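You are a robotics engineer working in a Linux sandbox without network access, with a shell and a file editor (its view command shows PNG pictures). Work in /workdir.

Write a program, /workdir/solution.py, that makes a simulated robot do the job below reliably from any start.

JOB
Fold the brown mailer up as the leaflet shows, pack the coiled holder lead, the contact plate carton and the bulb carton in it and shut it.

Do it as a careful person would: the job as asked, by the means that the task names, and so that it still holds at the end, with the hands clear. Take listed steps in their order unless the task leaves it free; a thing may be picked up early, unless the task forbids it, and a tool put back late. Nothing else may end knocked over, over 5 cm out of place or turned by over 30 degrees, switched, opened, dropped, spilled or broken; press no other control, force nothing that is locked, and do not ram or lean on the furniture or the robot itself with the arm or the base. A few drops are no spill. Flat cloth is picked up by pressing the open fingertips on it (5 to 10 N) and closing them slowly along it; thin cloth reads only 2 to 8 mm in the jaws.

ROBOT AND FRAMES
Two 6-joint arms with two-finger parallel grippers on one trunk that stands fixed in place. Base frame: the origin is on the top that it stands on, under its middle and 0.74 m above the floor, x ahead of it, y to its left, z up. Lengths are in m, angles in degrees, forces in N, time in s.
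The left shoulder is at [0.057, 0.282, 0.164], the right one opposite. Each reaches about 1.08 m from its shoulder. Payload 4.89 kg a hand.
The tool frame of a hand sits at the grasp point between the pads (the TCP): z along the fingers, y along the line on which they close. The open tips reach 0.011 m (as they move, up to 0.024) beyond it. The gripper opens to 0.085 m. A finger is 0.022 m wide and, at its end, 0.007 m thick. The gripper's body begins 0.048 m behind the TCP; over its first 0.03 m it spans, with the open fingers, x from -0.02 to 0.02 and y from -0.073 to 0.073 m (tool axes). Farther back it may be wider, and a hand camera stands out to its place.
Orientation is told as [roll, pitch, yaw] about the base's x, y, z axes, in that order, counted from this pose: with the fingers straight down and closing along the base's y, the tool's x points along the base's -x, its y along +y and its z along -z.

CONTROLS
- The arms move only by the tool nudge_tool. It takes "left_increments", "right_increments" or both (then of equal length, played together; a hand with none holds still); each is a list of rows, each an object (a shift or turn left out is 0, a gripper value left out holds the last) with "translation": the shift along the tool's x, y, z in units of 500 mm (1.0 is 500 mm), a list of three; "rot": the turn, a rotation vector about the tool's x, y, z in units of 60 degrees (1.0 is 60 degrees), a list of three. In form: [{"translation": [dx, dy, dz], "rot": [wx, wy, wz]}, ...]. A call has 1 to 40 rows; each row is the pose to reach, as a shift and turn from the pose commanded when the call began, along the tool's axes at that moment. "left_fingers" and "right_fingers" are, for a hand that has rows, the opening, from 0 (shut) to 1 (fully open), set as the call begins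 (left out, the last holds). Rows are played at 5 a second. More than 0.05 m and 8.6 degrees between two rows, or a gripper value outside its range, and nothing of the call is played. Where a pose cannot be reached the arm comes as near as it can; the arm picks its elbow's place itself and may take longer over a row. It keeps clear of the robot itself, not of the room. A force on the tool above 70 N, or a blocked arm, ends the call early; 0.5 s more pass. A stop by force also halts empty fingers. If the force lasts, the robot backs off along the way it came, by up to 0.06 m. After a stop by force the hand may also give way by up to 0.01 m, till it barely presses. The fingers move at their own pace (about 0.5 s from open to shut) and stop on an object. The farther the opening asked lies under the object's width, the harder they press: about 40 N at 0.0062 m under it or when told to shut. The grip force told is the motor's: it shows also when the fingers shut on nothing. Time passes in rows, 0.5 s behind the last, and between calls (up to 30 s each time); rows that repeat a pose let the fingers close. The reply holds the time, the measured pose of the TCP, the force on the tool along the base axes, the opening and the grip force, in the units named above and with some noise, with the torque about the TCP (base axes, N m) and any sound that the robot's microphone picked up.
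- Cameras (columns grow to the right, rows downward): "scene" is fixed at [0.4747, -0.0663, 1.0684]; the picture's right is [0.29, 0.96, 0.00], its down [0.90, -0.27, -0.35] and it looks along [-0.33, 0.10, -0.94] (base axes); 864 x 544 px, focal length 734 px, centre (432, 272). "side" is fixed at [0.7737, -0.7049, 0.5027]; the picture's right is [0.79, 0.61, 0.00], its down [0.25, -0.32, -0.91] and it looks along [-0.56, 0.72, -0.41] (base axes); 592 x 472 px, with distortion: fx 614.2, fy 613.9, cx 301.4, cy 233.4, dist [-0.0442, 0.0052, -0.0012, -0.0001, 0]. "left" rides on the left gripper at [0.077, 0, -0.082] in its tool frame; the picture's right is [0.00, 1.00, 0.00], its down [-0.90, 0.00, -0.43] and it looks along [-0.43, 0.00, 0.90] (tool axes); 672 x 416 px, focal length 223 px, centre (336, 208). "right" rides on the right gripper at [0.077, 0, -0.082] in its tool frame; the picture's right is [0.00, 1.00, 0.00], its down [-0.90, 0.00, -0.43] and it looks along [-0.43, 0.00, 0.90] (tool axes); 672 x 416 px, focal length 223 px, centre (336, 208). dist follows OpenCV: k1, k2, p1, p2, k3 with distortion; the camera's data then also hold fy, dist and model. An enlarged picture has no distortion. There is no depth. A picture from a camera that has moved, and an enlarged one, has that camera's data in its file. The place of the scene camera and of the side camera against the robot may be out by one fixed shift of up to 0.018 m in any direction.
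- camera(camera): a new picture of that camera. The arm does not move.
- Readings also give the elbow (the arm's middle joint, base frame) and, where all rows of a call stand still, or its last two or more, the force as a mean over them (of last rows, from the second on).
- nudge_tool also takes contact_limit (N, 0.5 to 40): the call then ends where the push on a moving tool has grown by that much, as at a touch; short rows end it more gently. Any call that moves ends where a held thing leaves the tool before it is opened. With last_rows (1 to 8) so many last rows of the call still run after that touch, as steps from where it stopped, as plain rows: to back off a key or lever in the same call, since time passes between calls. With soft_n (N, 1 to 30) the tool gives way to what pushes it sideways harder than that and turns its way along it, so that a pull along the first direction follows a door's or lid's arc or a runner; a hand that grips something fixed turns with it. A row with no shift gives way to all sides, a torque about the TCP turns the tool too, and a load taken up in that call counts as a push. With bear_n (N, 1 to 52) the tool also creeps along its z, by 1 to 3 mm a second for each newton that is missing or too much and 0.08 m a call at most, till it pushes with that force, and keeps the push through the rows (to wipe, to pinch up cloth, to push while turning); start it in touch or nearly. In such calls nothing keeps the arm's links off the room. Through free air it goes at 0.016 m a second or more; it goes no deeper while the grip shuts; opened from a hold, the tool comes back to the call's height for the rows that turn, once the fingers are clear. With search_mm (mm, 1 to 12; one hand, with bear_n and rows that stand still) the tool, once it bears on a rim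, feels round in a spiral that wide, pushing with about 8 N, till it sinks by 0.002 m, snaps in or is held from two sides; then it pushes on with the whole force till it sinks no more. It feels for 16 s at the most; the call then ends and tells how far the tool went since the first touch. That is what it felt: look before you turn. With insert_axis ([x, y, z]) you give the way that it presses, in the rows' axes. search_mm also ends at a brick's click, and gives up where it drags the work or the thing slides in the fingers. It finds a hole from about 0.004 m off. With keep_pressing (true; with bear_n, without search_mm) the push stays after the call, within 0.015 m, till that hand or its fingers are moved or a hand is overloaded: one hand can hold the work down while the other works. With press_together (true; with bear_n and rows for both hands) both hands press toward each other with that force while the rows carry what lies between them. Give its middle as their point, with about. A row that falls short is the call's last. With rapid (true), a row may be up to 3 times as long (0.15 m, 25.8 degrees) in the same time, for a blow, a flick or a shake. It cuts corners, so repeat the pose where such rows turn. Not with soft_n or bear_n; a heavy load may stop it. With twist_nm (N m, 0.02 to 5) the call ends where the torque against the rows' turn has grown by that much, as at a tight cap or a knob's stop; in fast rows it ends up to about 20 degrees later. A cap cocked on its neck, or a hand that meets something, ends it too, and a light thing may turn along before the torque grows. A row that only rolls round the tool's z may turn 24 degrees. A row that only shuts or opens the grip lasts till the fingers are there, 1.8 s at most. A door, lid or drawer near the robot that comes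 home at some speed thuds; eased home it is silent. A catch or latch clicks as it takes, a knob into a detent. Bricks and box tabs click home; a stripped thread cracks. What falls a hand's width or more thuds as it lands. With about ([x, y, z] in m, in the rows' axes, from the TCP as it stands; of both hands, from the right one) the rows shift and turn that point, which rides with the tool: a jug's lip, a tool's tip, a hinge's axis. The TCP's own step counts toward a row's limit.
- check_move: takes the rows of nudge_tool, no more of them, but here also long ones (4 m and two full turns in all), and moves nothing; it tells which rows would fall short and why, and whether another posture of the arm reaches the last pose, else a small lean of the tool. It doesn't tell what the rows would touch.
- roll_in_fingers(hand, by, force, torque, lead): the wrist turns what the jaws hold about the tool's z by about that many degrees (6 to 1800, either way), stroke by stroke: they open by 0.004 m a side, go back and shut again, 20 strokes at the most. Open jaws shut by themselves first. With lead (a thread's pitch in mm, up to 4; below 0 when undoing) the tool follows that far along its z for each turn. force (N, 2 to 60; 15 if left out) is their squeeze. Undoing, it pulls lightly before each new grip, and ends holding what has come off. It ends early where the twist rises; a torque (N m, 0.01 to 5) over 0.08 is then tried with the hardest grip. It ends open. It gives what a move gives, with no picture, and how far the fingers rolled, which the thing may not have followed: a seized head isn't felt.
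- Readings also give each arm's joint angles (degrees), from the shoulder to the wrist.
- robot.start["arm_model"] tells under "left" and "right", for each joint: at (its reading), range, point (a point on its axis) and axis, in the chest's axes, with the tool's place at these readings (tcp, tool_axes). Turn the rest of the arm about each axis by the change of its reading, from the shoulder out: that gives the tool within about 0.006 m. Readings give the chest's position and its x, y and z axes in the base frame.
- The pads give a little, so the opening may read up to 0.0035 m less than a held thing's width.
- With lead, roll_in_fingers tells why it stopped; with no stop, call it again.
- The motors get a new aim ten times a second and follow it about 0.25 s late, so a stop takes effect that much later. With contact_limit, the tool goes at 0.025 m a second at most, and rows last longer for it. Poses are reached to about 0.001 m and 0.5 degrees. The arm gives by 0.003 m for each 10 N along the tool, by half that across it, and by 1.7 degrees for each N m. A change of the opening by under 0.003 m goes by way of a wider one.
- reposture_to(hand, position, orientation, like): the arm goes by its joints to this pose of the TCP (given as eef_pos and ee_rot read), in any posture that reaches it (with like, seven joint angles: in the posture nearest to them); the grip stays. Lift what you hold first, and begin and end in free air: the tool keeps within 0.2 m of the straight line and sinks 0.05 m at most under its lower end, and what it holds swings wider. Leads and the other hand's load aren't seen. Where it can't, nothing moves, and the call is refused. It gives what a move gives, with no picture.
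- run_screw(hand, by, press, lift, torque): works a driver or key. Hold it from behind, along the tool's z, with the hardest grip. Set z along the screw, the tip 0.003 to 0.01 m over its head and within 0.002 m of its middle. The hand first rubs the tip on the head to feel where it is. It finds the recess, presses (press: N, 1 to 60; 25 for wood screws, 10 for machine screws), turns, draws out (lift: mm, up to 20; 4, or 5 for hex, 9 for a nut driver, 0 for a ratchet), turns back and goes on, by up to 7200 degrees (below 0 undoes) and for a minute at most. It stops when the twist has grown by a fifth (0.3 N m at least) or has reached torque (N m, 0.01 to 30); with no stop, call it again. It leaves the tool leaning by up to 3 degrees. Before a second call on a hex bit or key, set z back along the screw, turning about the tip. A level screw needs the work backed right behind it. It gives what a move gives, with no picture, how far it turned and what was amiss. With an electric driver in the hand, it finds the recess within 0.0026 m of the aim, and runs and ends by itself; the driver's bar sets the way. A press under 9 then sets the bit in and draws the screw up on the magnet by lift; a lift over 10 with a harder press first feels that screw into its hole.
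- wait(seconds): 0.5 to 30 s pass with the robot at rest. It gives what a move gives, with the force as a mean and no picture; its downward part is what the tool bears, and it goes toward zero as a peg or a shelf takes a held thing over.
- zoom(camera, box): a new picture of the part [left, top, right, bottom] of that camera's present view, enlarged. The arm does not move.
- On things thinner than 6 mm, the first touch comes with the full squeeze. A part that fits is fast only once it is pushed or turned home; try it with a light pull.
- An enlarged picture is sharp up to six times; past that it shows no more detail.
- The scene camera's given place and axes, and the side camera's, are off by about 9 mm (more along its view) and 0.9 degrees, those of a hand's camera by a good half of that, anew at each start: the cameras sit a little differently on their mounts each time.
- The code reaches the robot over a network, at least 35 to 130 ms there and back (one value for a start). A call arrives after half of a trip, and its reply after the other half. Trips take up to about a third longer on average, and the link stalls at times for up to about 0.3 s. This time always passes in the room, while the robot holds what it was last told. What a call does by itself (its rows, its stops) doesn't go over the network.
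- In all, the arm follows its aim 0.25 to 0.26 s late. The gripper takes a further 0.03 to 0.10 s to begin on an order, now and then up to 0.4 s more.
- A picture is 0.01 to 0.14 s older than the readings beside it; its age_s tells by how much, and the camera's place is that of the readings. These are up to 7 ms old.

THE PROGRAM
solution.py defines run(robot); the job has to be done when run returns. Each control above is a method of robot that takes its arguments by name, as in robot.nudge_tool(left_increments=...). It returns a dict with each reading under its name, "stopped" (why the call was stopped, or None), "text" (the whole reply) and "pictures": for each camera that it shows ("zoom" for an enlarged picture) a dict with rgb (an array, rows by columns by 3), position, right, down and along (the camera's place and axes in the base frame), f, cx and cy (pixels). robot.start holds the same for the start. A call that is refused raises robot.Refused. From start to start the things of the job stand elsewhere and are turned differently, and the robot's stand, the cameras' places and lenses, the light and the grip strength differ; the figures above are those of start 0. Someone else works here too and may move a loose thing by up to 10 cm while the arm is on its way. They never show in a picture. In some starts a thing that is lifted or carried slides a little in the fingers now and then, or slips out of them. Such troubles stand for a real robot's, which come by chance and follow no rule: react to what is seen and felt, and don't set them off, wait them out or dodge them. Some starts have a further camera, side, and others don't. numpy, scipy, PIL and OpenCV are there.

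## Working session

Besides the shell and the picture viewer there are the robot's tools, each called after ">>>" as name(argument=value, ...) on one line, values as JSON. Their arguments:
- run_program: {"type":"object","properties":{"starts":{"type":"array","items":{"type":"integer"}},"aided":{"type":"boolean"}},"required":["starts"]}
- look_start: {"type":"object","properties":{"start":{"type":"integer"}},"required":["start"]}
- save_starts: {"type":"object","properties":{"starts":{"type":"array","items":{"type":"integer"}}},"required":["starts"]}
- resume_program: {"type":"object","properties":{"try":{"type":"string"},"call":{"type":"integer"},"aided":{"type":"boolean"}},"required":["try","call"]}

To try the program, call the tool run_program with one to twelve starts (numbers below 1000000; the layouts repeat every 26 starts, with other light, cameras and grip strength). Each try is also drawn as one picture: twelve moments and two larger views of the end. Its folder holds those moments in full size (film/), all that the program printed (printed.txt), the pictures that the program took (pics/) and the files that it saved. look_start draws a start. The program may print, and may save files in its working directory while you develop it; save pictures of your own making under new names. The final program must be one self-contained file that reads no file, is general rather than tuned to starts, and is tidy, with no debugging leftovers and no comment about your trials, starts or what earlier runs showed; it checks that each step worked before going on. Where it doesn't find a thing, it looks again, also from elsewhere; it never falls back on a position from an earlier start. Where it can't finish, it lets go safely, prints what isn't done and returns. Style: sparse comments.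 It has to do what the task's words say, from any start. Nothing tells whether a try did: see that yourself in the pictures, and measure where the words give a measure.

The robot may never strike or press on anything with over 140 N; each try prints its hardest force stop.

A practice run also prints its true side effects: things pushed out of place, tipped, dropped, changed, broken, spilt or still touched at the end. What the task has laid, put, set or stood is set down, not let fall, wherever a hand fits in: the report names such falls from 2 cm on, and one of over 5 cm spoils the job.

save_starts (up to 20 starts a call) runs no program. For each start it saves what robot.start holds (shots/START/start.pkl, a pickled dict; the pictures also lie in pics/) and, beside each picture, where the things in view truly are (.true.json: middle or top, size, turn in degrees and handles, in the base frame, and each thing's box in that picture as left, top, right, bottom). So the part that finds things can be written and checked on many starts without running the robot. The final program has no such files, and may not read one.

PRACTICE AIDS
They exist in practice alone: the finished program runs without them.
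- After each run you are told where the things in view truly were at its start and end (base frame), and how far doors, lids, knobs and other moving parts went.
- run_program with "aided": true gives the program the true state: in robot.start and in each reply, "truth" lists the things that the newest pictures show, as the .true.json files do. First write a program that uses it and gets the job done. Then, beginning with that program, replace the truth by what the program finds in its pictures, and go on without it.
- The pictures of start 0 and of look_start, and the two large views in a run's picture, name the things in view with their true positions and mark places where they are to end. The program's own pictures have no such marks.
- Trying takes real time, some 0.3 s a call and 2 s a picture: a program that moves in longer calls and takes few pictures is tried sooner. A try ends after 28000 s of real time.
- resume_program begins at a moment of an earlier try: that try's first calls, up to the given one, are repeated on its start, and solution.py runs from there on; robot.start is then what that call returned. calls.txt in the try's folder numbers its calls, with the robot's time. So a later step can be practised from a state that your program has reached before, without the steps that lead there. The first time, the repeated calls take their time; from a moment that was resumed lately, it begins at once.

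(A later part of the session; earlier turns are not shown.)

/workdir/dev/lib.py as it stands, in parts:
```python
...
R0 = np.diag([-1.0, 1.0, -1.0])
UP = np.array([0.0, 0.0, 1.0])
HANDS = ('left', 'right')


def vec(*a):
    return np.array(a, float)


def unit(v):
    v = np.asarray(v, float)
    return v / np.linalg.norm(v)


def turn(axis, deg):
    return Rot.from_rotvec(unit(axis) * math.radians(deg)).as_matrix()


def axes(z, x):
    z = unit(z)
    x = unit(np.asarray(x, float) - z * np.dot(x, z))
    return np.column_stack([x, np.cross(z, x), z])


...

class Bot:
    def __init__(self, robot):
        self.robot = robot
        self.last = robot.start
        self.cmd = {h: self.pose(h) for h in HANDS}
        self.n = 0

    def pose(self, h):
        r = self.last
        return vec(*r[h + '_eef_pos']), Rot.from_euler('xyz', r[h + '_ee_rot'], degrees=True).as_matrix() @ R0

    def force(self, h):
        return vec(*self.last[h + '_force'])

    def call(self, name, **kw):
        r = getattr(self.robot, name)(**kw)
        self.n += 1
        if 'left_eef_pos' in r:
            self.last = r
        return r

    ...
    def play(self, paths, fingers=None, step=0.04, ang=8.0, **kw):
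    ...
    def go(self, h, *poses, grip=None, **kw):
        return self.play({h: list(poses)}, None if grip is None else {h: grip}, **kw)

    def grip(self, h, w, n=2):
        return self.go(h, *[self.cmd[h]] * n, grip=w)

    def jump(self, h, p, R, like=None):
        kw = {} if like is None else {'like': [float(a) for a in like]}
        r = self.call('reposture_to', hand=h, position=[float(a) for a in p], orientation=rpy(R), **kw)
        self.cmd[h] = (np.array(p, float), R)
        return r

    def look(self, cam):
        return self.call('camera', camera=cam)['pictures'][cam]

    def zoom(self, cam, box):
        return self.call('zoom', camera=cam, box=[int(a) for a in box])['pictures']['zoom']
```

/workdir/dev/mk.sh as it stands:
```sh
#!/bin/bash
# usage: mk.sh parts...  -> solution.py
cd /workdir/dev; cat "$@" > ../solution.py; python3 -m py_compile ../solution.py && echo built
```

>>> run_program(starts=[0], aided=true)

```text
start 0: the program ran to its end; ended at 10 s after 14 calls; force stops 0; side effects: none; picture: runs/005_start0/film.png
truly, at the start (base frame, m): brown mailer middle [0.179, -0.065, 0.002], turned 122.0 degrees; coiled holder lead middle [0.187, -0.32, 0.009], turned 152.0 degrees; brown mailer inside top [0.176, -0.068, 0.003], turned 122.0 degrees; contact plate carton middle [0.07, 0.237, 0.01], turned 53.0 degrees; bulb carton middle [0.168, 0.298, 0.014], turned -129.0 degrees; brown mailer left front ear middle [0.299, -0.112, 0.002], turned to -0.0 degrees (shut 90.0, open 0.0); brown mailer left inner wall middle [0.27, -0.212, 0.002], turned to -0.0 degrees (shut 90.0, open 0.0); brown mailer left wall top middle [0.254, -0.186, 0.002], turned to -0.0 degrees (shut 90.0, open 0.0); brown mailer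 left outer wall middle [0.238, -0.16, 0.002], turned to -0.0 degrees (shut 90.0, open 0.0); brown mailer front wall middle [0.246, -0.024, 0.002], turned to 0.0 degrees (shut 90.0, open 0.0)
truly, at the end (base frame, m): brown mailer middle [0.179, -0.065, 0.002], turned 122.0 degrees; coiled holder lead middle [0.187, -0.32, 0.009], turned 152.0 degrees; brown mailer inside top [0.176, -0.068, 0.003], turned 122.0 degrees; contact plate carton middle [0.07, 0.237, 0.01], turned 53.0 degrees; bulb carton middle [0.168, 0.298, 0.014], turned -129.0 degrees; brown mailer left front ear middle [0.299, -0.112, 0.002], turned to -0.0 degrees (shut 90.0, open 0.0); brown mailer left inner wall middle [0.27, -0.212, 0.002], turned to -0.0 degrees (shut 90.0, open 0.0); brown mailer left wall top middle [0.254, -0.186, 0.002], turned to -0.0 degrees (shut 90.0, open 0.0); brown mailer left outer wall middle [0.238, -0.16, 0.002], turned to -0.0 degrees (shut 90.0, open 0.0); brown mailer front wall middle [0.246, -0.024, 0.002], turned to 0.0 degrees (shut 90.0, open 0.0); brown mailer left back ear middle [0.167, -0.193, 0.002], turned to 0.0 degrees (shut 90.0, open 0.0); brown mailer back wall middle [0.112, -0.107, 0.002], turned to -0.0 degrees (shut 90.0, open 0.0); brown mailer left lid wing middle [0.094, -0.226, 0.002], turned to 0.0 degrees (shut 90.0, open 0.0); brown mailer right front ear middle [0.192, 0.062, 0.002], turned to -0.0 degrees (shut 90.0, open 0.0)
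truly, parts that move: brown mailer left front ear turns from 90 (shut) to 0 (open) degrees: -0 at the start, -0 to -0 on the way, -0 at the end; brown mailer left inner wall turns from 90 (shut) to 0 (open) degrees: -0 at the start, -0 to -0 on the way, -0 at the end; brown mailer left wall top turns from 90 (shut) to 0 (open) degrees: -0 at the start, -0 to -0 on the way, -0 at the end; brown mailer left outer wall turns from 90 (shut) to 0 (open) degrees: -0 at the start, -0 to -0 on the way, -0 at the end; brown mailer front wall turns from 90 (shut) to 0 (open) degrees: 0 at the start, 0 to 0 on the way, 0 at the end; brown mailer left back ear turns from 90 (shut) to 0 (open) degrees: 0 at the start, 0 to 0 on the way, 0 at the end; brown mailer back wall turns from 90 (shut) to 0 (open) degrees: -0 at the start, -0 to -0 on the way, -0 at the end; brown mailer right front ear turns from 90 (shut) to 0 (open) degrees: -0 at the start, -0 to -0 on the way, -0 at the end
```

```bash
cd /workdir; cat > dev/ortho.py <<'E'
import pickle,numpy as np,cv2,sys
T,out=pickle.load(open('/workdir/runs/005_start0/d.pkl','rb'))
c=np.array(T['brown mailer']['centre']); a=np.radians(121.7)
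# X front, Y along (right wall side)
Y=np.array([np.cos(a),np.sin(a),0]); X=np.array([np.sin(a),-np.cos(a),0])
M=np.array([X,Y,[0,0,1]])
for k,t in T.items():
    if 'pivot' in t:
        f=lambda p:np.round(M@(np.array(p)-c)*1000,1)[:2]
        print(k[13:],'c',f(t['centre']),'piv',f(t['pivot']),'ax',np.round(M@t['axis'],2),[f(h) for h in t.get('handles',[])],t['shut_open'])
def ortho(pic,s=3000):
    xs=np.arange(-0.28,0.13,1/s); ys=np.arange(-0.22,0.22,1/s)
    P=c+xs[:,None,None]*X+ys[None,:,None]*Y; P[...,2]=0.003
    d=P-pic['position']; z=d@pic['along']
    u=pic['cx']+pic['f']*(d@pic['right'])/z; v=pic['cy']+pic['f']*(d@pic['down'])/z
    im=cv2.remap(pic['rgb'][:,:,::-1].copy(),u.astype('f')-.5,v.astype('f')-.5,cv2.INTER_CUBIC)
    ok=(u>2)&(v>2)&(u<pic['rgb'].shape[1]-2)&(v<pic['rgb'].shape[0]-2)
    return im,ok
im,ok=ortho(out[0])
for p in out[1:5]:
    i,o=ortho(p); im[o]=i[o]
cv2.imwrite('/tmp/o1.png',im)
for x in range(-280,131,20):
    cv2.line(im,(0,(x+280)*3),(12,(x+280)*3),(0,0,255)); cv2.putText(im,str(x),(14,(x+280)*3+4),0,.4,(0,0,255))
for y in range(-220,221,20):
    cv2.line(im,((y+220)*3,0),((y+220)*3,12),(0,0,255)); cv2.putText(im,str(y),((y+220)*3-12,24),0,.4,(0,0,255))
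cv2.imwrite('/tmp/a.png',im)
E
python3 dev/ortho.py
```

```text
left front ear c [  77.4 -103. ] piv [ 79.4 -80.8] ax [-1.  0.  0.] [array([  74.1, -119.8])] [90.0, 0.0]
left inner wall c [   0.2 -172.9] piv [   0.4 -146. ] ax [-1.  0.  0.] [array([   0.3, -191.8])] [90.0, 0.0]
left wall top c [   0.2 -142.4] piv [ 1.000e-01 -1.388e+02] ax [-1.  0.  0.] [] [90.0, 0.0]
left outer wall c [   0.3 -111.8] piv [  0.1 -83.5] ax [-1.  0.  0.] [] [90.0, 0.0]
front wall c [78.5 -0.3] piv [51.6 -0.1] ax [-0. -1.  0.] [] [90.0, 0.0]
right outer wall c [  0.  110.5] piv [ 0.2 82.2] ax [ 1. -0.  0.] [] [90.0, 0.0]
right front ear c [ 77.8 101.2] piv [79.4 79.1] ax [ 1. -0.  0.] [array([ 74.4, 118.6])] [90.0, 0.0]
right wall top c [1.00e-01 1.41e+02] piv [  0.2 137.4] ax [ 1. -0.  0.] [] [90.0, 0.0]
right back ear c [-77.1 101.7] piv [-79.1  79.4] ax [ 1. -0.  0.] [array([-73.2, 119.3])] [90.0, 0.0]
back wall c [-79.1  -0.5] piv [-50.8  -0.4] ax [0. 1. 0.] [] [90.0, 0.0]
right inner wall c [1.000e-01 1.715e+02] piv [ -0.  144.6] ax [ 1. -0.  0.] [array([  0. , 190.4])] [90.0, 0.0]
left back ear c [ -77.5 -102.6] piv [-79.9 -79.9] ax [-1.  0.  0.] [array([ -74.1, -120. ])] [90.0, 0.0]
right lid wing c [-156.6   90.9] piv [-154.3   71.8] ax [ 1. -0.  0.] [array([-167.5,  109.3])] [90.0, 0.0]
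left lid wing c [-156.9  -92.3] piv [-155.1  -72.3] ax [-1.  0.  0.] [array([-168. , -110.2])] [90.0, 0.0]
```

View /tmp/a.png

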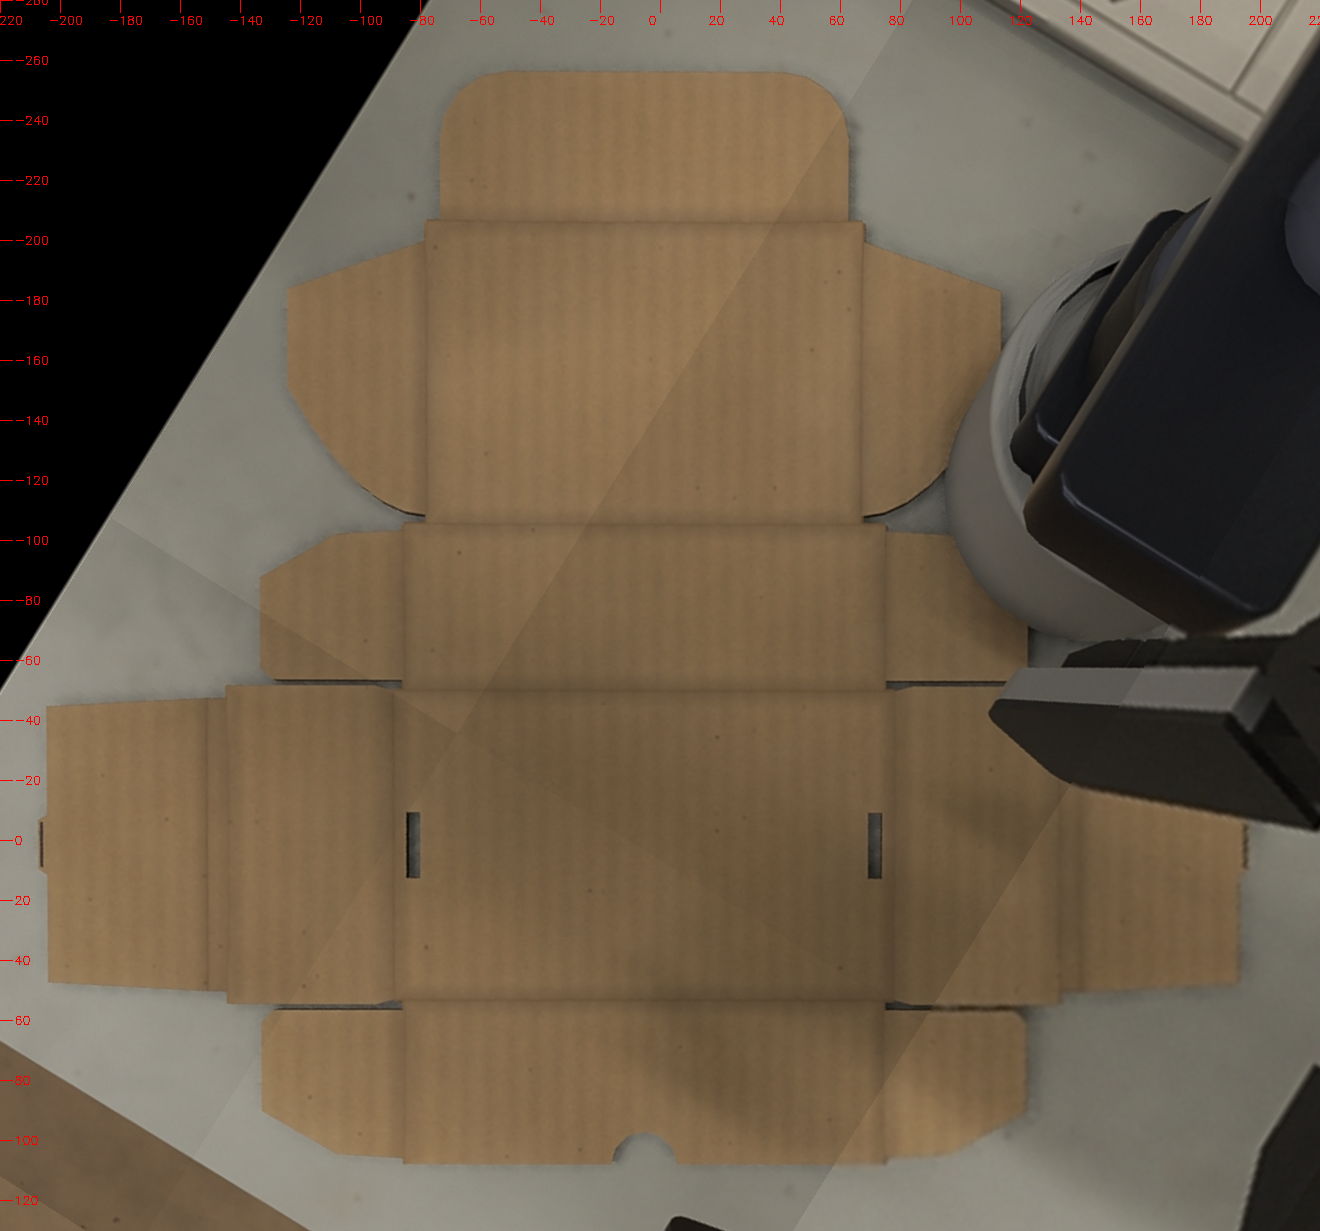

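```bash
cd /workdir
cat > dev/e1.py <<'E'


def run(robot):
    b = Bot(robot)
    D = -UP
    b.play({'left': [(vec(0.5, 0.2, 0.25), axes(D,[0,1,0]))], 'right': [(vec(0.5, -0.2, 0.25), axes(D,[0,-1,0]))]})
    Rc = axes(turn([1,0,0], 64.5) @ D, [0, -1, 0])
    Rc = axes(turn([1,0,0], 70) @ D, [0, 0, 1])
    b.go('right', (vec(0.5,-0.2,0.25), axes(turn([1,0,0], 30) @ D,[0,-1,0])))
    R = axes(turn([1,0,0], 64.5+51) @ D, [0,-0.2,1])
    R = axes(turn([1,0,0], 90) @ D, [0,0,1])
    R = axes(turn([1,0,0], 80) @ D, [0,0,-1])
    R = axes(turn([1,0,0], 64.5) @ D, [0,0,-1])
    print(R)
    r=b.go('right', (vec(0.5,-0.2,0.30), R))
    print(r['right_eef_pos'], r['right_ee_rot'], r['right_joint angles'])
    pic=b.look('right'); print(pic['position'], pic['along'])
    c=pic['position']
    for x,g in (([0,1,0],0.085),([0,1,0],0.0),([1,0,0],0.0),([0,1,0],0.03)):
        r=b.go('left', (vec(c[0], c[1]+0.30, c[2]+0.0), axes(D,x)), grip=g)
        print(r['left_eef_pos'], r['left_opening'])
        b.zoom('right',[336-100,208-20,336+100,208+125])
E
dev/mk.sh lib.py e1.py
```

```text
built
```

>>> run_program(starts=[8])

```text
start 8: the program ran to its end; ended at 15 s after 12 calls; force stops 0; side effects: none; picture: runs/006_start8/film.png
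truly, at the start (base frame, m): brown mailer middle [0.217, -0.008, 0.002], turned 94.0 degrees; coiled holder lead middle [0.235, -0.31, 0.009], turned 139.0 degrees; brown mailer inside top [0.213, -0.008, 0.003], turned 94.0 degrees; contact plate carton middle [0.072, 0.213, 0.01], turned 41.0 degrees; bulb carton middle [0.227, 0.257, 0.014], turned 71.0 degrees; brown mailer left front ear middle [0.302, -0.104, 0.002], turned to -0.0 degrees (shut 90.0, open 0.0); brown mailer front wall middle [0.296, -0.002, 0.002], turned to 0.0 degrees (shut 90.0, open 0.0)
truly, at the end (base frame, m): brown mailer middle [0.217, -0.008, 0.002], turned 94.0 degrees; coiled holder lead middle [0.235, -0.31, 0.009], turned 139.0 degrees; brown mailer inside top [0.213, -0.008, 0.003], turned 94.0 degrees; contact plate carton middle [0.072, 0.213, 0.01], turned 41.0 degrees; bulb carton middle [0.227, 0.257, 0.014], turned 71.0 degrees; brown mailer front wall middle [0.296, -0.002, 0.002], turned to 0.0 degrees (shut 90.0, open 0.0); brown mailer left front ear middle [0.302, -0.104, 0.002], turned to -0.0 degrees (shut 90.0, open 0.0); brown mailer right front ear middle [0.287, 0.1, 0.002], turned to -0.0 degrees (shut 90.0, open 0.0); brown mailer left outer wall middle [0.225, -0.118, 0.002], turned to -0.0 degrees (shut 90.0, open 0.0); brown mailer left inner wall middle [0.229, -0.179, 0.002], turned to -0.0 degrees (shut 90.0, open 0.0); brown mailer left wall top middle [0.227, -0.149, 0.002], turned to -0.0 degrees (shut 90.0, open 0.0); brown mailer right outer wall middle [0.209, 0.103, 0.002], turned to -0.0 degrees (shut 90.0, open 0.0); brown mailer right wall top middle [0.207, 0.134, 0.002], turned to -0.0 degrees (shut 90.0, open 0.0); brown mailer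 right inner wall middle [0.205, 0.164, 0.002], turned to -0.0 degrees (shut 90.0, open 0.0); brown mailer back wall middle [0.138, -0.013, 0.002], turned to -0.0 degrees (shut 90.0, open 0.0)
truly, parts that move: brown mailer left front ear turns from 90 (shut) to 0 (open) degrees: -0 at the start, -0 to -0 on the way, -0 at the end; brown mailer front wall turns from 90 (shut) to 0 (open) degrees: 0 at the start, 0 to 0 on the way, 0 at the end; brown mailer right front ear turns from 90 (shut) to 0 (open) degrees: -0 at the start, -0 to -0 on the way, -0 at the end; brown mailer left inner wall turns from 90 (shut) to 0 (open) degrees: -0 at the start, -0 to -0 on the way, -0 at the end; brown mailer left wall top turns from 90 (shut) to 0 (open) degrees: -0 at the start, -0 to -0 on the way, -0 at the end; brown mailer left outer wall turns from 90 (shut) to 0 (open) degrees: -0 at the start, -0 to -0 on the way, -0 at the end; brown mailer right inner wall turns from 90 (shut) to 0 (open) degrees: -0 at the start, -0 to -0 on the way, -0 at the end; brown mailer right wall top turns from 90 (shut) to 0 (open) degrees: -0 at the start, -0 to -0 on the way, -0 at the end
[[ 0.         -1.          0.        ]
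 [-0.4305111   0.          0.90258528]
 [-0.90258528 -0.         -0.4305111 ]]
[0.5, -0.1998, 0.3005] [0.0, -64.4, 89.9] [-17.5, -4.9, 0.0, 114.2, 77.3, 30.6, -126.0]
[ 0.4993 -0.3073  0.2653] [1.7e-03 1.0e+00 6.0e-04]
[0.4992, -0.0075, 0.2655] 0.0854
[0.4988, -0.0067, 0.2654] 0.0
[0.4991, -0.0075, 0.2651] 0.0
[0.4992, -0.0073, 0.265] 0.0299
```

```bash
cd /workdir; cat > dev/mont.py <<'E'
import cv2,numpy as np,glob,sys,os
# mont.py run pattern cols width [first last]
run=sorted(glob.glob('/workdir/runs/*'))[-1] if sys.argv[1]=='-' else sorted(glob.glob('/workdir/runs/%s*'%sys.argv[1]))[0]
f=[]
for pat in sys.argv[2].split(','):
    f+=glob.glob(run+'/'+(pat if '/' in pat else 'pics/*'+pat+'*')+'.png')
f=[x for x in sorted(f) if not os.path.basename(x).startswith('000')]
cols=int(sys.argv[3]); w=int(sys.argv[4])
if len(sys.argv)>5: f=f[int(sys.argv[5]):int(sys.argv[6]) if len(sys.argv)>6 else None]
im=[]
for x in f:
    i=cv2.imread(x); i=cv2.resize(i,(w,int(i.shape[0]*w/i.shape[1])),interpolation=cv2.INTER_AREA)
    cv2.putText(i,os.path.basename(x)[:-4],(4,16),0,.55,(0,255,255),2); im.append(i)
h=max(i.shape[0] for i in im)
im=[np.vstack([i,np.zeros((h-i.shape[0],w,3),'u1')]) for i in im]
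while len(im)%cols: im.append(im[0]*0)
cv2.imwrite('/tmp/a.png',np.vstack([np.hstack(im[r:r+cols]) for r in range(0,len(im),cols)]))
print(run,len(f))
E
python3 dev/mont.py - zoom 2 672; cat runs/006_start8/pics/*zoom.json | head -c 300
```

```text
/workdir/runs/006_start8 4
{"position": [0.4999, -0.308, 0.2653], "right": [-1.0, -0.0005, 0.0008], "down": [0.0008, 0.0003, 1.0], "along": [-0.0005, 1.0, -0.0003], "f": 638.5, "cx": 336.0, "cy": 57.4, "age_s": 0.11}{"position": [0.4999, -0.3078, 0.2652], "right": [-1.0, -0.0005, 0.0011], "down": [0.0011, 0.0, 1.0], "along": 
```

View /tmp/a.png

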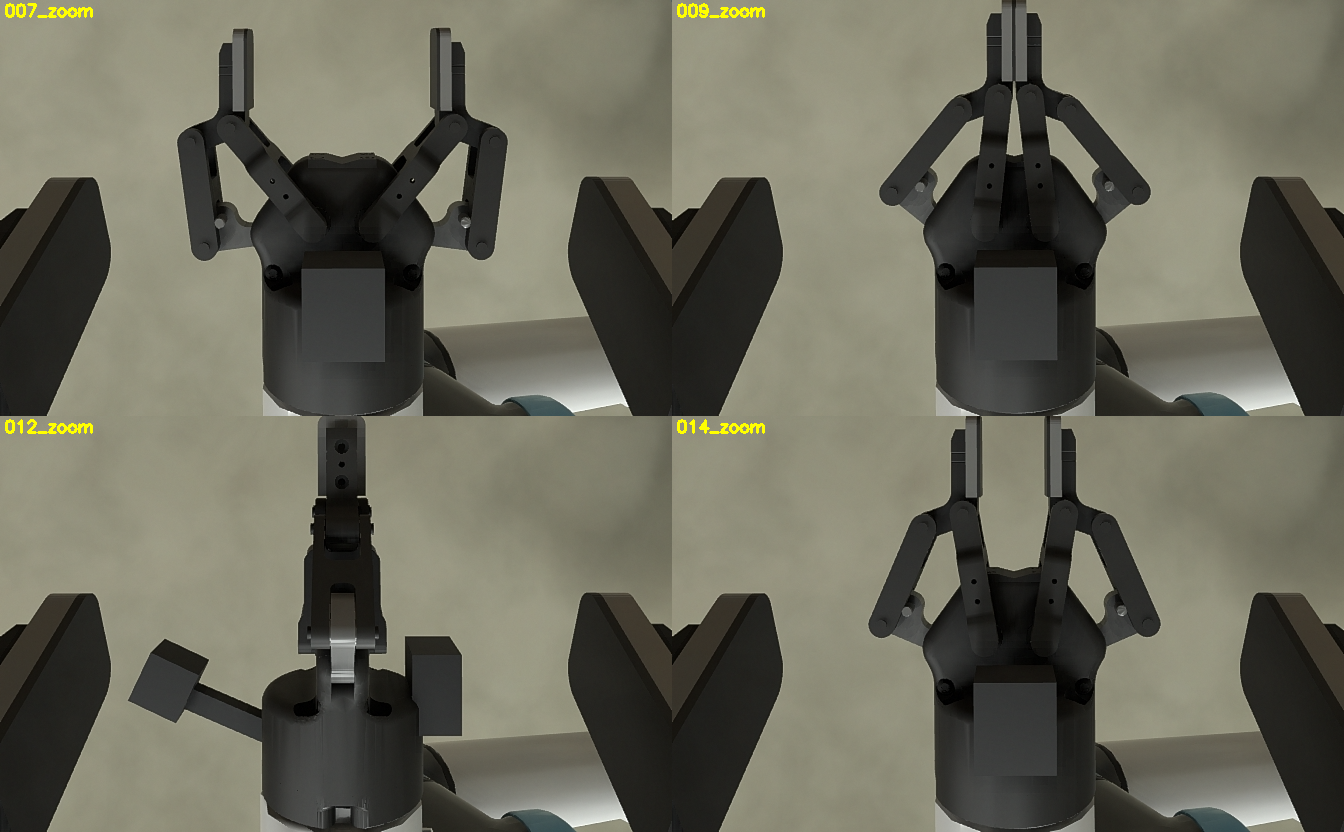

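```bash
cd /workdir
cat > dev/x.py <<'E'


D = -UP
SHORT = {'front wall': 'F', 'back wall': 'B', 'left front ear': 'lfe', 'right front ear': 'rfe', 'left back ear': 'lbe', 'right back ear': 'rbe',
         'left outer wall': 'lo', 'right outer wall': 'ro', 'left wall top': 'lt', 'right wall top': 'rt', 'left inner wall': 'li', 'right inner wall': 'ri',
         'left lid wing': 'lw', 'right lid wing': 'rw'}


def sd(a): return math.sin(math.radians(a))
def cd(a): return math.cos(math.radians(a))


class X(Bot):
    def __init__(self, robot):
        super().__init__(robot)
        self.T = {}
        self.state('start', take='truth' not in robot.start or robot.start['time_s'] > 0)
        self.frame()

    def state(self, tag='', cam='scene', take=True, box=None):
        r = (self.call('zoom', camera=cam, box=box) if box else self.call('camera', camera=cam)) if take else self.last
        now = {t['name']: t for t in r.get('truth', [])}
        self.T.update(now)
        m = now.get('brown mailer', {})
        print(f'[{self.n}]', tag, m.get('centre'), m.get('yaw'), m.get('tilt'), ' '.join(f"{SHORT.get(k[13:], k[13:])}={t['now']:.0f}" for k, t in now.items() if 'now' in t))

    def frame(self, c=None, yaw=None):
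        m = self.T['brown mailer']
        self.c = vec(*(c or m['centre'][:2]), 0)
        self.M = turn(UP, (yaw or m['yaw']) - 90)

    def tip(self, p, z=D, x=(1, 0, 0), L=24):
        R = self.M @ axes(z, x)
        return self.c + self.M @ vec(*p) / 1000 - R[:, 2] * L / 1000, R

    def at(self, h, L=24):
        p, R = self.pose(h)
        return np.round(self.M.T @ (p + R[:, 2] * L / 1000 - self.c) * 1000, 1)

    def say(self, tag, hs=HANDS):
        print(f'[{self.n}]', tag, self.last['stopped'] or '', *[f"{h[0]} {self.at(h)} F{np.round(self.M.T @ self.force(h), 1)} o{self.last[h + '_opening'] * 1000:.1f}" for h in hs],
              *[l for l in self.last['text'].split('\n') if 'sound' in l or 'heard' in l or 'short' in l])


def lean(dx=0, dy=0):
    """tool z for a hand whose body leans toward +X by dx and +Y by dy degrees"""
    return -unit([math.tan(math.radians(dx)), math.tan(math.radians(dy)), 1])
E
cat > dev/e1.py <<'E'


def run(robot):
    b = X(robot)
    zl = lean(0, 35)
    b.play({'left': [b.tip((100, 150, 200), zl, (0,1,0)), b.tip((-25, 60, 20), zl, (0,1,0))], 'right': [b.tip((200, -100, 200), D, (1,0,0)), b.tip((125, -40, 10), D, (1,0,0))]}, {'left': 0, 'right': 0})
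    b.say('above')
    print(b.last['left_joint angles'], b.last['right_joint angles'])
    b.go('left', b.tip((-25, 60, 0), zl, (0,1,0)), contact_limit=15)
    b.say('hold')
    print(b.last['text'])
    b.go('right', b.tip((125, -40, -5), D, (1,0,0)), contact_limit=3)
    b.say('table')
    z0 = b.at('right')[2]
    b.go('right', b.tip((125, -40, z0+0.8), D, (1,0,0)))
    b.say('up')
    b.go('right', b.tip((110, -40, z0+0.8), D, (1,0,0)), contact_limit=3)
    b.say('edge')
    x0 = b.at('right')[0]
    b.go('right', b.tip((x0, -40, z0+0.8), D, (1,0,0)))
    b.say('edge')
    r = x0 - 11 - 51.3 - 0.5
    for a in (3, 10, 20):
        b.go('right', b.tip((51.3 + 11 + r * cd(a), -40, z0+0.8 + r * sd(a)), D, (1,0,0)))
        b.say(a)
        b.state()
E
dev/mk.sh lib.py x.py e1.py
```

```text
built
```

>>> run_program(starts=[8], aided=true)

```text
start 8: the program ran to its end; ended at 15 s after 13 calls; force stops 0; side effects: none; picture: runs/007_start8/film.png
truly, at the start (base frame, m): brown mailer middle [0.217, -0.008, 0.002], turned 94.0 degrees; coiled holder lead middle [0.235, -0.31, 0.009], turned 139.0 degrees; brown mailer inside top [0.213, -0.008, 0.003], turned 94.0 degrees; contact plate carton middle [0.072, 0.213, 0.01], turned 41.0 degrees; bulb carton middle [0.227, 0.257, 0.014], turned 71.0 degrees; brown mailer left front ear middle [0.302, -0.104, 0.002], turned to -0.0 degrees (shut 90.0, open 0.0); brown mailer front wall middle [0.296, -0.002, 0.002], turned to 0.0 degrees (shut 90.0, open 0.0)
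truly, at the end (base frame, m): brown mailer middle [0.217, -0.008, 0.002], turned 94.0 degrees; coiled holder lead middle [0.235, -0.31, 0.009], turned 139.0 degrees; brown mailer inside top [0.213, -0.008, 0.003], turned 94.0 degrees; contact plate carton middle [0.072, 0.213, 0.01], turned 41.0 degrees; bulb carton middle [0.227, 0.257, 0.014], turned 71.0 degrees; brown mailer right front ear middle [0.287, 0.1, 0.002], turned to -0.0 degrees (shut 90.0, open 0.0); brown mailer right inner wall middle [0.205, 0.164, 0.002], turned to -0.0 degrees (shut 90.0, open 0.0); brown mailer right wall top middle [0.207, 0.134, 0.002], turned to -0.0 degrees (shut 90.0, open 0.0); brown mailer right outer wall middle [0.209, 0.103, 0.002], turned to -0.0 degrees (shut 90.0, open 0.0); brown mailer front wall middle [0.296, -0.002, 0.002], turned to 0.0 degrees (shut 90.0, open 0.0); brown mailer right back ear middle [0.133, 0.089, 0.002], turned to 0.0 degrees (shut 90.0, open 0.0); brown mailer back wall middle [0.138, -0.013, 0.002], turned to -0.0 degrees (shut 90.0, open 0.0); brown mailer left front ear middle [0.302, -0.104, 0.002], turned to -0.0 degrees (shut 90.0, open 0.0); brown mailer right lid wing middle [0.054, 0.073, 0.002], turned to 0.0 degrees (shut 90.0, open 0.0); brown mailer left outer wall middle [0.225, -0.118, 0.002], turned to -0.0 degrees (shut 90.0, open 0.0); brown mailer lid middle [0.061, -0.019, 0.002], turned to -0.0 degrees (shut 90.0, open 0.0)
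truly, parts that move: brown mailer left front ear turns from 90 (shut) to 0 (open) degrees: -0 at the start, -0 to -0 on the way, -0 at the end; brown mailer front wall turns from 90 (shut) to 0 (open) degrees: 0 at the start, 0 to 0 on the way, 0 at the end; brown mailer right front ear turns from 90 (shut) to 0 (open) degrees: -0 at the start, -0 to -0 on the way, -0 at the end; brown mailer right inner wall turns from 90 (shut) to 0 (open) degrees: -0 at the start, -0 to -0 on the way, -0 at the end; brown mailer right wall top turns from 90 (shut) to 0 (open) degrees: -0 at the start, -0 to -0 on the way, -0 at the end; brown mailer right outer wall turns from 90 (shut) to 0 (open) degrees: -0 at the start, -0 to -0 on the way, -0 at the end; brown mailer left outer wall turns from 90 (shut) to 0 (open) degrees: -0 at the start, -0 to -0 on the way, -0 at the end; brown mailer left wall top turns from 90 (shut) to 0 (open) degrees: -0 at the start, -0 to -0 on the way, -0 at the end
[0] start [0.217, -0.008, 0.002] 94.0 0 lfe=-0 F=0
[2] above  l [130.  171.1 209.4] F[0.3 0.5 0. ] o0.0 r [ 221.7 -111.4  207.7] F[-0.9 -0.2  0.6] o0.0 right hand out of reach, approached as far as the arm can: row 2 (row 2: joint 6 at its end (1 is at the shoulder); short by 0.009 m and 8.0 degrees)
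[-6.2, -34.8, 0.0, 136.8, 103.5, 57.6, -83.6] [23.7, 0.8, 0.0, 106.2, 107.0, 89.9, 175.4]
[3] hold  l [128.8 171.4 189.9] F[-0.4  0.2 -0.7] o0.0 r [ 221.7 -111.4  207.7] F[-0.3 -0.6  0.3] o0.0
time_s: 6.5
left_eef_pos: [0.3317, 0.1847, 0.2102]
left_ee_rot: [-2.5, -32.3, -77.1]
left_force: [-0.4, 0.2, -0.7]
left_moment: [0.02, 0.02, 0.03]
left_opening: 0.0
left_grip_force: 34.2
left_joint angles: [-6.3, -34.1, 0.0, 139.4, 106.6, 57.6, -83.8]
left_elbow: [-0.1773, 0.3846, 0.5169]
right_eef_pos: [0.446, -0.1037, 0.2317]
right_ee_rot: [-0.1, -0.1, -151.6]
right_force: [-0.3, -0.6, 0.3]
right_moment: [-0.03, 0.01, 0.0]
right_opening: 0.0
right_grip_force: 35.2
right_joint angles: [23.7, 0.8, 0.0, 106.2, 107.0, 89.9, 175.3]
right_elbow: [0.0659, -0.4099, 0.5897]
left joints allow a turn about the tool's z of: [90.0, -260.0]
chest position: [0.0001, 0.0001, 0.164]
chest axes: [[1.0, 0.0, 0.0], [0.0, 1.0, 0.0], [0.0, 0.0, 1.0]]
[4] table  l [128.9 171.4 190. ] F[ 0.7 -0.4 -0.1] o0.0 r [ 221.5 -111.5  193. ] F[ 0.1 -0.3 -0.2] o0.0
[5] up  l [128.9 171.4 190. ] F[-0.  -0.3 -0.3] o0.0 r [ 221.8 -111.4  391.7] F[ 0.3  0.2 -0.1] o0.0
[6] edge  l [128.9 171.4 190. ] F[ 0.9 -0.5 -0.1] o0.0 r [ 208.1 -117.3  392.2] F[ 0.8 -0.7  0. ] o0.0
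[7] edge  l [128.9 171.6 190. ] F[ 0.   0.4 -0.3] o0.0 r [297.7 -78.5 391.2] F[ 0.5  0.4 -0.2] o0.0
[8] 3  l [128.8 171.4 190. ] F[-0.6 -0.4  0.3] o0.0 r [296.5 -78.4 398.7] F[-0.3  0.4  0.6] o0.0
[9]  [0.217, -0.008, 0.002] 94.0 0 rfe=-0 ri=-0 rt=-0 ro=-0 F=0 rbe=0 B=-0 lfe=-0 rw=0 lo=-0 lid=-0
[10] 10  l [128.9 171.4 190. ] F[0.5 0.2 0.4] o0.0 r [295.3 -78.6 416.8] F[ 0.3 -0.2  0.2] o0.0
[11]  [0.217, -0.008, 0.002] 94.0 0 rfe=-0 ri=-0 rt=-0 ro=-0 F=0 rbe=0 B=-0 lfe=-0 rw=0 lo=-0 lid=-0
[12] 20  l [128.9 171.4 190. ] F[-0.6 -0.4  0. ] o0.0 r [289.3 -81.5 441.4] F[ 0.4  0.4 -0.8] o0.0
[13]  [0.217, -0.008, 0.002] 94.0 0 rfe=-0 ri=-0 rt=-0 ro=-0 F=0 rbe=0 B=-0 lfe=-0 rw=0 lo=-0 lid=-0
```

```bash
cd /workdir; python3 - <<'E'
s=open('dev/lib.py').read()
s=s.replace('''class Bot:
    def __init__(self, robot):
        self.robot = robot
        self.last = robot.start
''','''class Arm:
    """Kinematics of one arm, from the model that the robot gives."""
    USED = [0, 1, 3, 4, 5, 6]

    def __init__(self, model, chest):
        self.at = np.array(model['at'])[self.USED]
        self.lo, self.hi = np.array(model['range'])[self.USED].T
        self.point = np.array(model['point'])[self.USED] + chest
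        self.axis = np.array([unit(model['axis'][i]) for i in self.USED])
        self.tcp = np.array(model['tcp']) + chest
        self.tool = Rot.from_matrix(np.array(model['tool_axes']).T).as_matrix()

    def forward(self, q):
        R, t = np.eye(3), np.zeros(3)
        points, dirs = [], []
        for p, a, d in zip(self.point, self.axis, np.radians(q - self.at)):
            points.append(R @ p + t)
            dirs.append(R @ a)
            S = cv2.Rodrigues(a * d)[0]
            R, t = R @ S, t + R @ (p - S @ p)
        return R @ self.tcp + t, R @ self.tool, np.array(points), np.array(dirs)

    def solve(self, p, R, q):
        q = np.array(q, float)
        for _ in range(60):
            t, S, points, dirs = self.forward(q)
            e = np.concatenate([p - t, 0.3 * cv2.Rodrigues(R @ S.T)[0].ravel()])
            if np.linalg.norm(e) < 1e-4:
                return q
            J = np.vstack([np.cross(dirs, t - points).T, 0.3 * dirs.T])
            d = np.degrees(J.T @ np.linalg.solve(J @ J.T + 1e-5 * np.eye(6), e))
            q += d / max(1, np.abs(d).max() / 20)
        return None

    def posture(self, p, R):
        """Elbow-up joint angles for a pose, or None where it is out of reach."""
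        seed = vec(45, 0, 110, 110, 90, 0)
        S = self.forward(seed)[1]
        spin = (Rot.from_matrix(S.T @ R).as_quat()[2:] * 1.0)
        seed[5] = math.degrees(2 * math.atan2(*spin)) * np.dot(self.forward(seed)[3][5], S[:, 2])
        q = self.solve(p, R, seed)
        if q is None:
            return None
        q[5] = (q[5] + 180) % 360 - 180
        return q if np.all(q > self.lo + 1) and np.all(q < self.hi - 1) else None


class Bot:
    def __init__(self, robot):
        self.robot = robot
        self.last = robot.start
        self.arm = {h: Arm(MODEL[h], vec(0, 0, 0.164)) for h in HANDS}
''')
s=s.replace('''    def grip(self, h''','''    def joints(self, h):
        return np.array(self.last[h + '_joint angles'])[Arm.USED]

    def glide(self, h, goal, n=8):
        """Poses along the straight line to goal, turning the way that the wrist allows."""
        arm, (p0, _), (p1, R1) = self.arm[h], self.cmd[h], goal
        q0, q1 = self.joints(h), arm.posture(p1, R1)
        if q1 is None:
            raise RuntimeError(f'{h} cannot reach {p1}')
        return [(p0 + (p1 - p0) * s, arm.forward(q0 + (q1 - q0) * s)[1]) for s in np.arange(1, n) / n] + [goal]

    def grip(self, h''')
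import pickle
m=pickle.load(open('shots/0/start.pkl','rb'))['arm_model']
s=s.replace("HANDS = ('left', 'right')\n","HANDS = ('left', 'right')\nMODEL = %r\n"%m)
open('dev/lib.py','w').write(s)
E
cd dev; python3 - <<'E'
from lib import *
import pickle
for h in HANDS:
    a=Arm(MODEL[h],vec(0,0,.164))
    for s in (3,8,18):
        d=pickle.load(open(f'../shots/{s}/start.pkl','rb'))
        q=np.array(d[h+'_joint angles'])[Arm.USED]
        print(a.forward(q)[0].round(4),d[h+'_eef_pos'],q,a.posture(vec(*d[h+'_eef_pos']),Rot.from_euler('xyz', d[h + '_ee_rot'], degrees=True).as_matrix() @ R0).round(1))
    for x in ([1,0,0],[0,1,0],[-1,0,0],[0,-1,0]):
        print(h,x,a.posture(vec(.25,0,.03),axes(-UP,x)))
E
cd ..; python3 - <<'E'
s=open('dev/e1.py').read()
s=s.replace("[b.tip((100, 150, 200), zl, (0,1,0)),","b.glide('left', b.tip((100, 150, 200), zl, (0,1,0))) + [").replace("[b.tip((200, -100, 200), D, (1,0,0)),","b.glide('right', b.tip((200, -100, 200), D, (1,0,0))) + [")
s=s.replace("    print(b.last['text'])\n","")
open('dev/e1.py','w').write(s)
E
dev/mk.sh lib.py x.py e1.py
```

```text
[0.3142 0.465  0.3197] [0.3142, 0.4648, 0.3199] [-41.3 -38.7 119.   80.3  90.  -41.3] [-41.3 -38.7 119.   80.3  90.  -41.3]
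[0.6058 0.4019 0.3282] [0.6057, 0.4017, 0.3284] [-12.3   5.1  87.4  92.5  90.  -12.3] [-12.3   5.1  87.4  92.5  90.  -12.3]
[0.3334 0.4514 0.3099] [0.3334, 0.4513, 0.31] [-35.7 -35.9 119.5  83.6  90.  -35.7] [-35.7 -35.9 119.5  83.6  90.  -35.7]
left [1, 0, 0] [  48.75917898   13.06657305  128.26047162  141.31703675   90.00570221
 -131.24081671]
left [0, 1, 0] [ 48.76178343  13.06736677 128.25936462 141.3167235   90.00570221
 -41.23821226]
left [-1, 0, 0] [ 48.76161202  13.0694726  128.2564283  141.31589304  90.00570222
  48.76161634]
left [0, -1, 0] [ 48.75900769  13.06867893 128.25753527 141.31620631  90.00570221
 138.75901201]
[0.5612 0.0124 0.3041] [0.561, 0.0127, 0.3045] [29.1 21.6 70.3 91.9 90.  29.1] [29.2 21.6 70.3 92.  90.  29.2]
[ 0.5831 -0.1525  0.2833] [0.5831, -0.1523, 0.2832] [13.9 11.4 86.7 98.1 90.  13.9] [13.9 11.4 86.7 98.1 90.  13.9]
[0.3829 0.0643 0.3335] [0.3832, 0.0645, 0.3338] [43.  10.1 80.9 91.  90.  43. ] [43.  10.1 80.8 91.  90.  43. ]
right [1, 0, 0] [  48.75613153   13.0673004   128.25641778  141.32949321   90.00085741
 -131.24386412]
right [0, 1, 0] [ 48.75873408  13.06809321 128.25531138 141.32917963  90.00085742
 138.75873842]
right [-1, 0, 0] [ 48.75890524  13.06598969 128.2582462  141.3300109   90.00085741
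  48.75890958]
right [0, -1, 0] [ 48.75630258  13.06519684 128.25935263 141.33032446  90.00085741
 -41.24369307]
built
```

>>> run_program(starts=[8], aided=true)

```text
start 8: the program ran to its end; ended at 14 s after 13 calls; force stops 0; side effects: none; picture: runs/008_start8/film.png
truly, at the start (base frame, m): brown mailer middle [0.217, -0.008, 0.002], turned 94.0 degrees; coiled holder lead middle [0.235, -0.31, 0.009], turned 139.0 degrees; brown mailer inside top [0.213, -0.008, 0.003], turned 94.0 degrees; contact plate carton middle [0.072, 0.213, 0.01], turned 41.0 degrees; bulb carton middle [0.227, 0.257, 0.014], turned 71.0 degrees; brown mailer left front ear middle [0.302, -0.104, 0.002], turned to -0.0 degrees (shut 90.0, open 0.0); brown mailer front wall middle [0.296, -0.002, 0.002], turned to 0.0 degrees (shut 90.0, open 0.0)
truly, at the end (base frame, m): brown mailer middle [0.217, -0.008, 0.002], turned 94.0 degrees; coiled holder lead middle [0.235, -0.31, 0.009], turned 139.0 degrees; brown mailer inside top [0.213, -0.008, 0.003], turned 94.0 degrees; contact plate carton middle [0.072, 0.213, 0.01], turned 41.0 degrees; bulb carton middle [0.227, 0.257, 0.014], turned 71.0 degrees; brown mailer right outer wall middle [0.209, 0.103, 0.002], turned to -0.0 degrees (shut 90.0, open 0.0); brown mailer right wall top middle [0.207, 0.134, 0.002], turned to -0.0 degrees (shut 90.0, open 0.0); brown mailer right front ear middle [0.287, 0.1, 0.002], turned to -0.0 degrees (shut 90.0, open 0.0); brown mailer right inner wall middle [0.205, 0.164, 0.002], turned to -0.0 degrees (shut 90.0, open 0.0); brown mailer front wall middle [0.296, -0.002, 0.002], turned to 0.0 degrees (shut 90.0, open 0.0); brown mailer left front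 ear middle [0.302, -0.104, 0.002], turned to -0.0 degrees (shut 90.0, open 0.0); brown mailer right back ear middle [0.133, 0.089, 0.002], turned to 0.0 degrees (shut 90.0, open 0.0); brown mailer back wall middle [0.138, -0.013, 0.002], turned to -0.0 degrees (shut 90.0, open 0.0); brown mailer left outer wall middle [0.225, -0.118, 0.002], turned to -0.0 degrees (shut 90.0, open 0.0); brown mailer left wall top middle [0.227, -0.149, 0.002], turned to -0.0 degrees (shut 90.0, open 0.0); brown mailer right lid wing middle [0.054, 0.073, 0.002], turned to 0.0 degrees (shut 90.0, open 0.0)
truly, parts that move: brown mailer left front ear turns from 90 (shut) to 0 (open) degrees: -0 at the start, -0 to -0 on the way, -0 at the end; brown mailer front wall turns from 90 (shut) to 0 (open) degrees: 0 at the start, 0 to 0 on the way, 0 at the end; brown mailer right front ear turns from 90 (shut) to 0 (open) degrees: -0 at the start, -0 to -0 on the way, -0 at the end; brown mailer right inner wall turns from 90 (shut) to 0 (open) degrees: -0 at the start, -0 to -0 on the way, -0 at the end; brown mailer right wall top turns from 90 (shut) to 0 (open) degrees: -0 at the start, -0 to -0 on the way, -0 at the end; brown mailer right outer wall turns from 90 (shut) to 0 (open) degrees: -0 at the start, -0 to -0 on the way, -0 at the end; brown mailer left outer wall turns from 90 (shut) to 0 (open) degrees: -0 at the start, -0 to -0 on the way, -0 at the end; brown mailer left wall top turns from 90 (shut) to 0 (open) degrees: -0 at the start, -0 to -0 on the way, -0 at the end
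[0] start [0.217, -0.008, 0.002] 94.0 0 lfe=-0 F=0
[2] above  l [16.5 90.4 81.4] F[0.3 0.5 0. ] o0.0 r [137.9 -50.3  41.3] F[-0.9 -0.2  0.8] o0.0 left hand out of reach, approached as far as the arm can: row 10 (row 10: the arm would meet the robot's body; short by 0.041 m and 0.0 degrees)
[16.0, -24.3, 0.0, 158.9, 148.0, 57.3, -66.2] [34.9, 10.5, 0.0, 124.0, 134.5, 89.9, -148.9]
[3] hold  l [16.4 90.5 81.4] F[0.1 0.1 0.4] o0.0 r [138.  -50.5  41.6] F[-0.5 -0.8  0.3] o0.0 left hand out of reach, approached as far as the arm can: row 1 (row 1: the arm would meet the robot's body; short by 0.019 m and 0.0 degrees)
[4] table  l [16.4 90.6 81.4] F[ 0.3 -0.6 -0.1] o0.0 r [138.  -50.6  26.2] F[ 0.9 -0.1  0.3] o0.0
[5] up  l [16.4 90.6 81.4] F[-0.1 -0.7  0.3] o0.0 r [137.9 -50.8  58.3] F[ 0.1  0.1 -0.1] o0.0
[6] edge  l [16.4 90.6 81.4] F[ 0.9 -0.5 -0.1] o0.0 r [123.1 -50.4  58.4] F[ 0.7 -0.6  0. ] o0.0
[7] edge  l [16.4 90.5 81.4] F[ 0.   0.3 -0.3] o0.0 r [135.6 -50.1  58.2] F[ 0.2  0.3 -0.1] o0.0
[8] 3  l [16.4 90.6 81.4] F[-0.6 -0.4  0.3] o0.0 r [135.4 -50.1  61.4] F[-0.3  0.4  0.6] o0.0
[9]  [0.217, -0.008, 0.002] 94.0 0 ro=-0 rt=-0 F=0 lfe=-0 rfe=-0 ri=-0 rbe=0 lo=-0 B=-0 lt=-0 rw=0
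[10] 10  l [16.4 90.6 81.4] F[-0.2 -0.2  0.3] o0.0 r [134.1 -50.6  69.2] F[ 0.  -1.   1.7] o0.0
[11]  [0.217, -0.008, 0.002] 94.0 0 ro=-0 rt=-0 rfe=-0 F=0 lfe=-0 ri=-0 rbe=0 B=-0 lo=-0 lt=-0 rw=0
[12] 20  l [16.4 90.6 81.4] F[-0.8 -0.  -0.2] o0.0 r [131.2 -50.5  78.8] F[-0.3  0.8  0.5] o0.0
[13]  [0.217, -0.008, 0.002] 94.0 0 ro=-0 rt=-0 rfe=-0 ri=-0 F=0 lfe=-0 rbe=0 B=-0 lo=-0 lt=-0 rw=0
```

```bash
cd /workdir; sed -i 's/zl = lean(0, 35)/zl = lean(5, 12)/; s/(-25, 60, /(-10, 60, /g' dev/e1.py; dev/mk.sh lib.py x.py e1.py
```

```text
built
```

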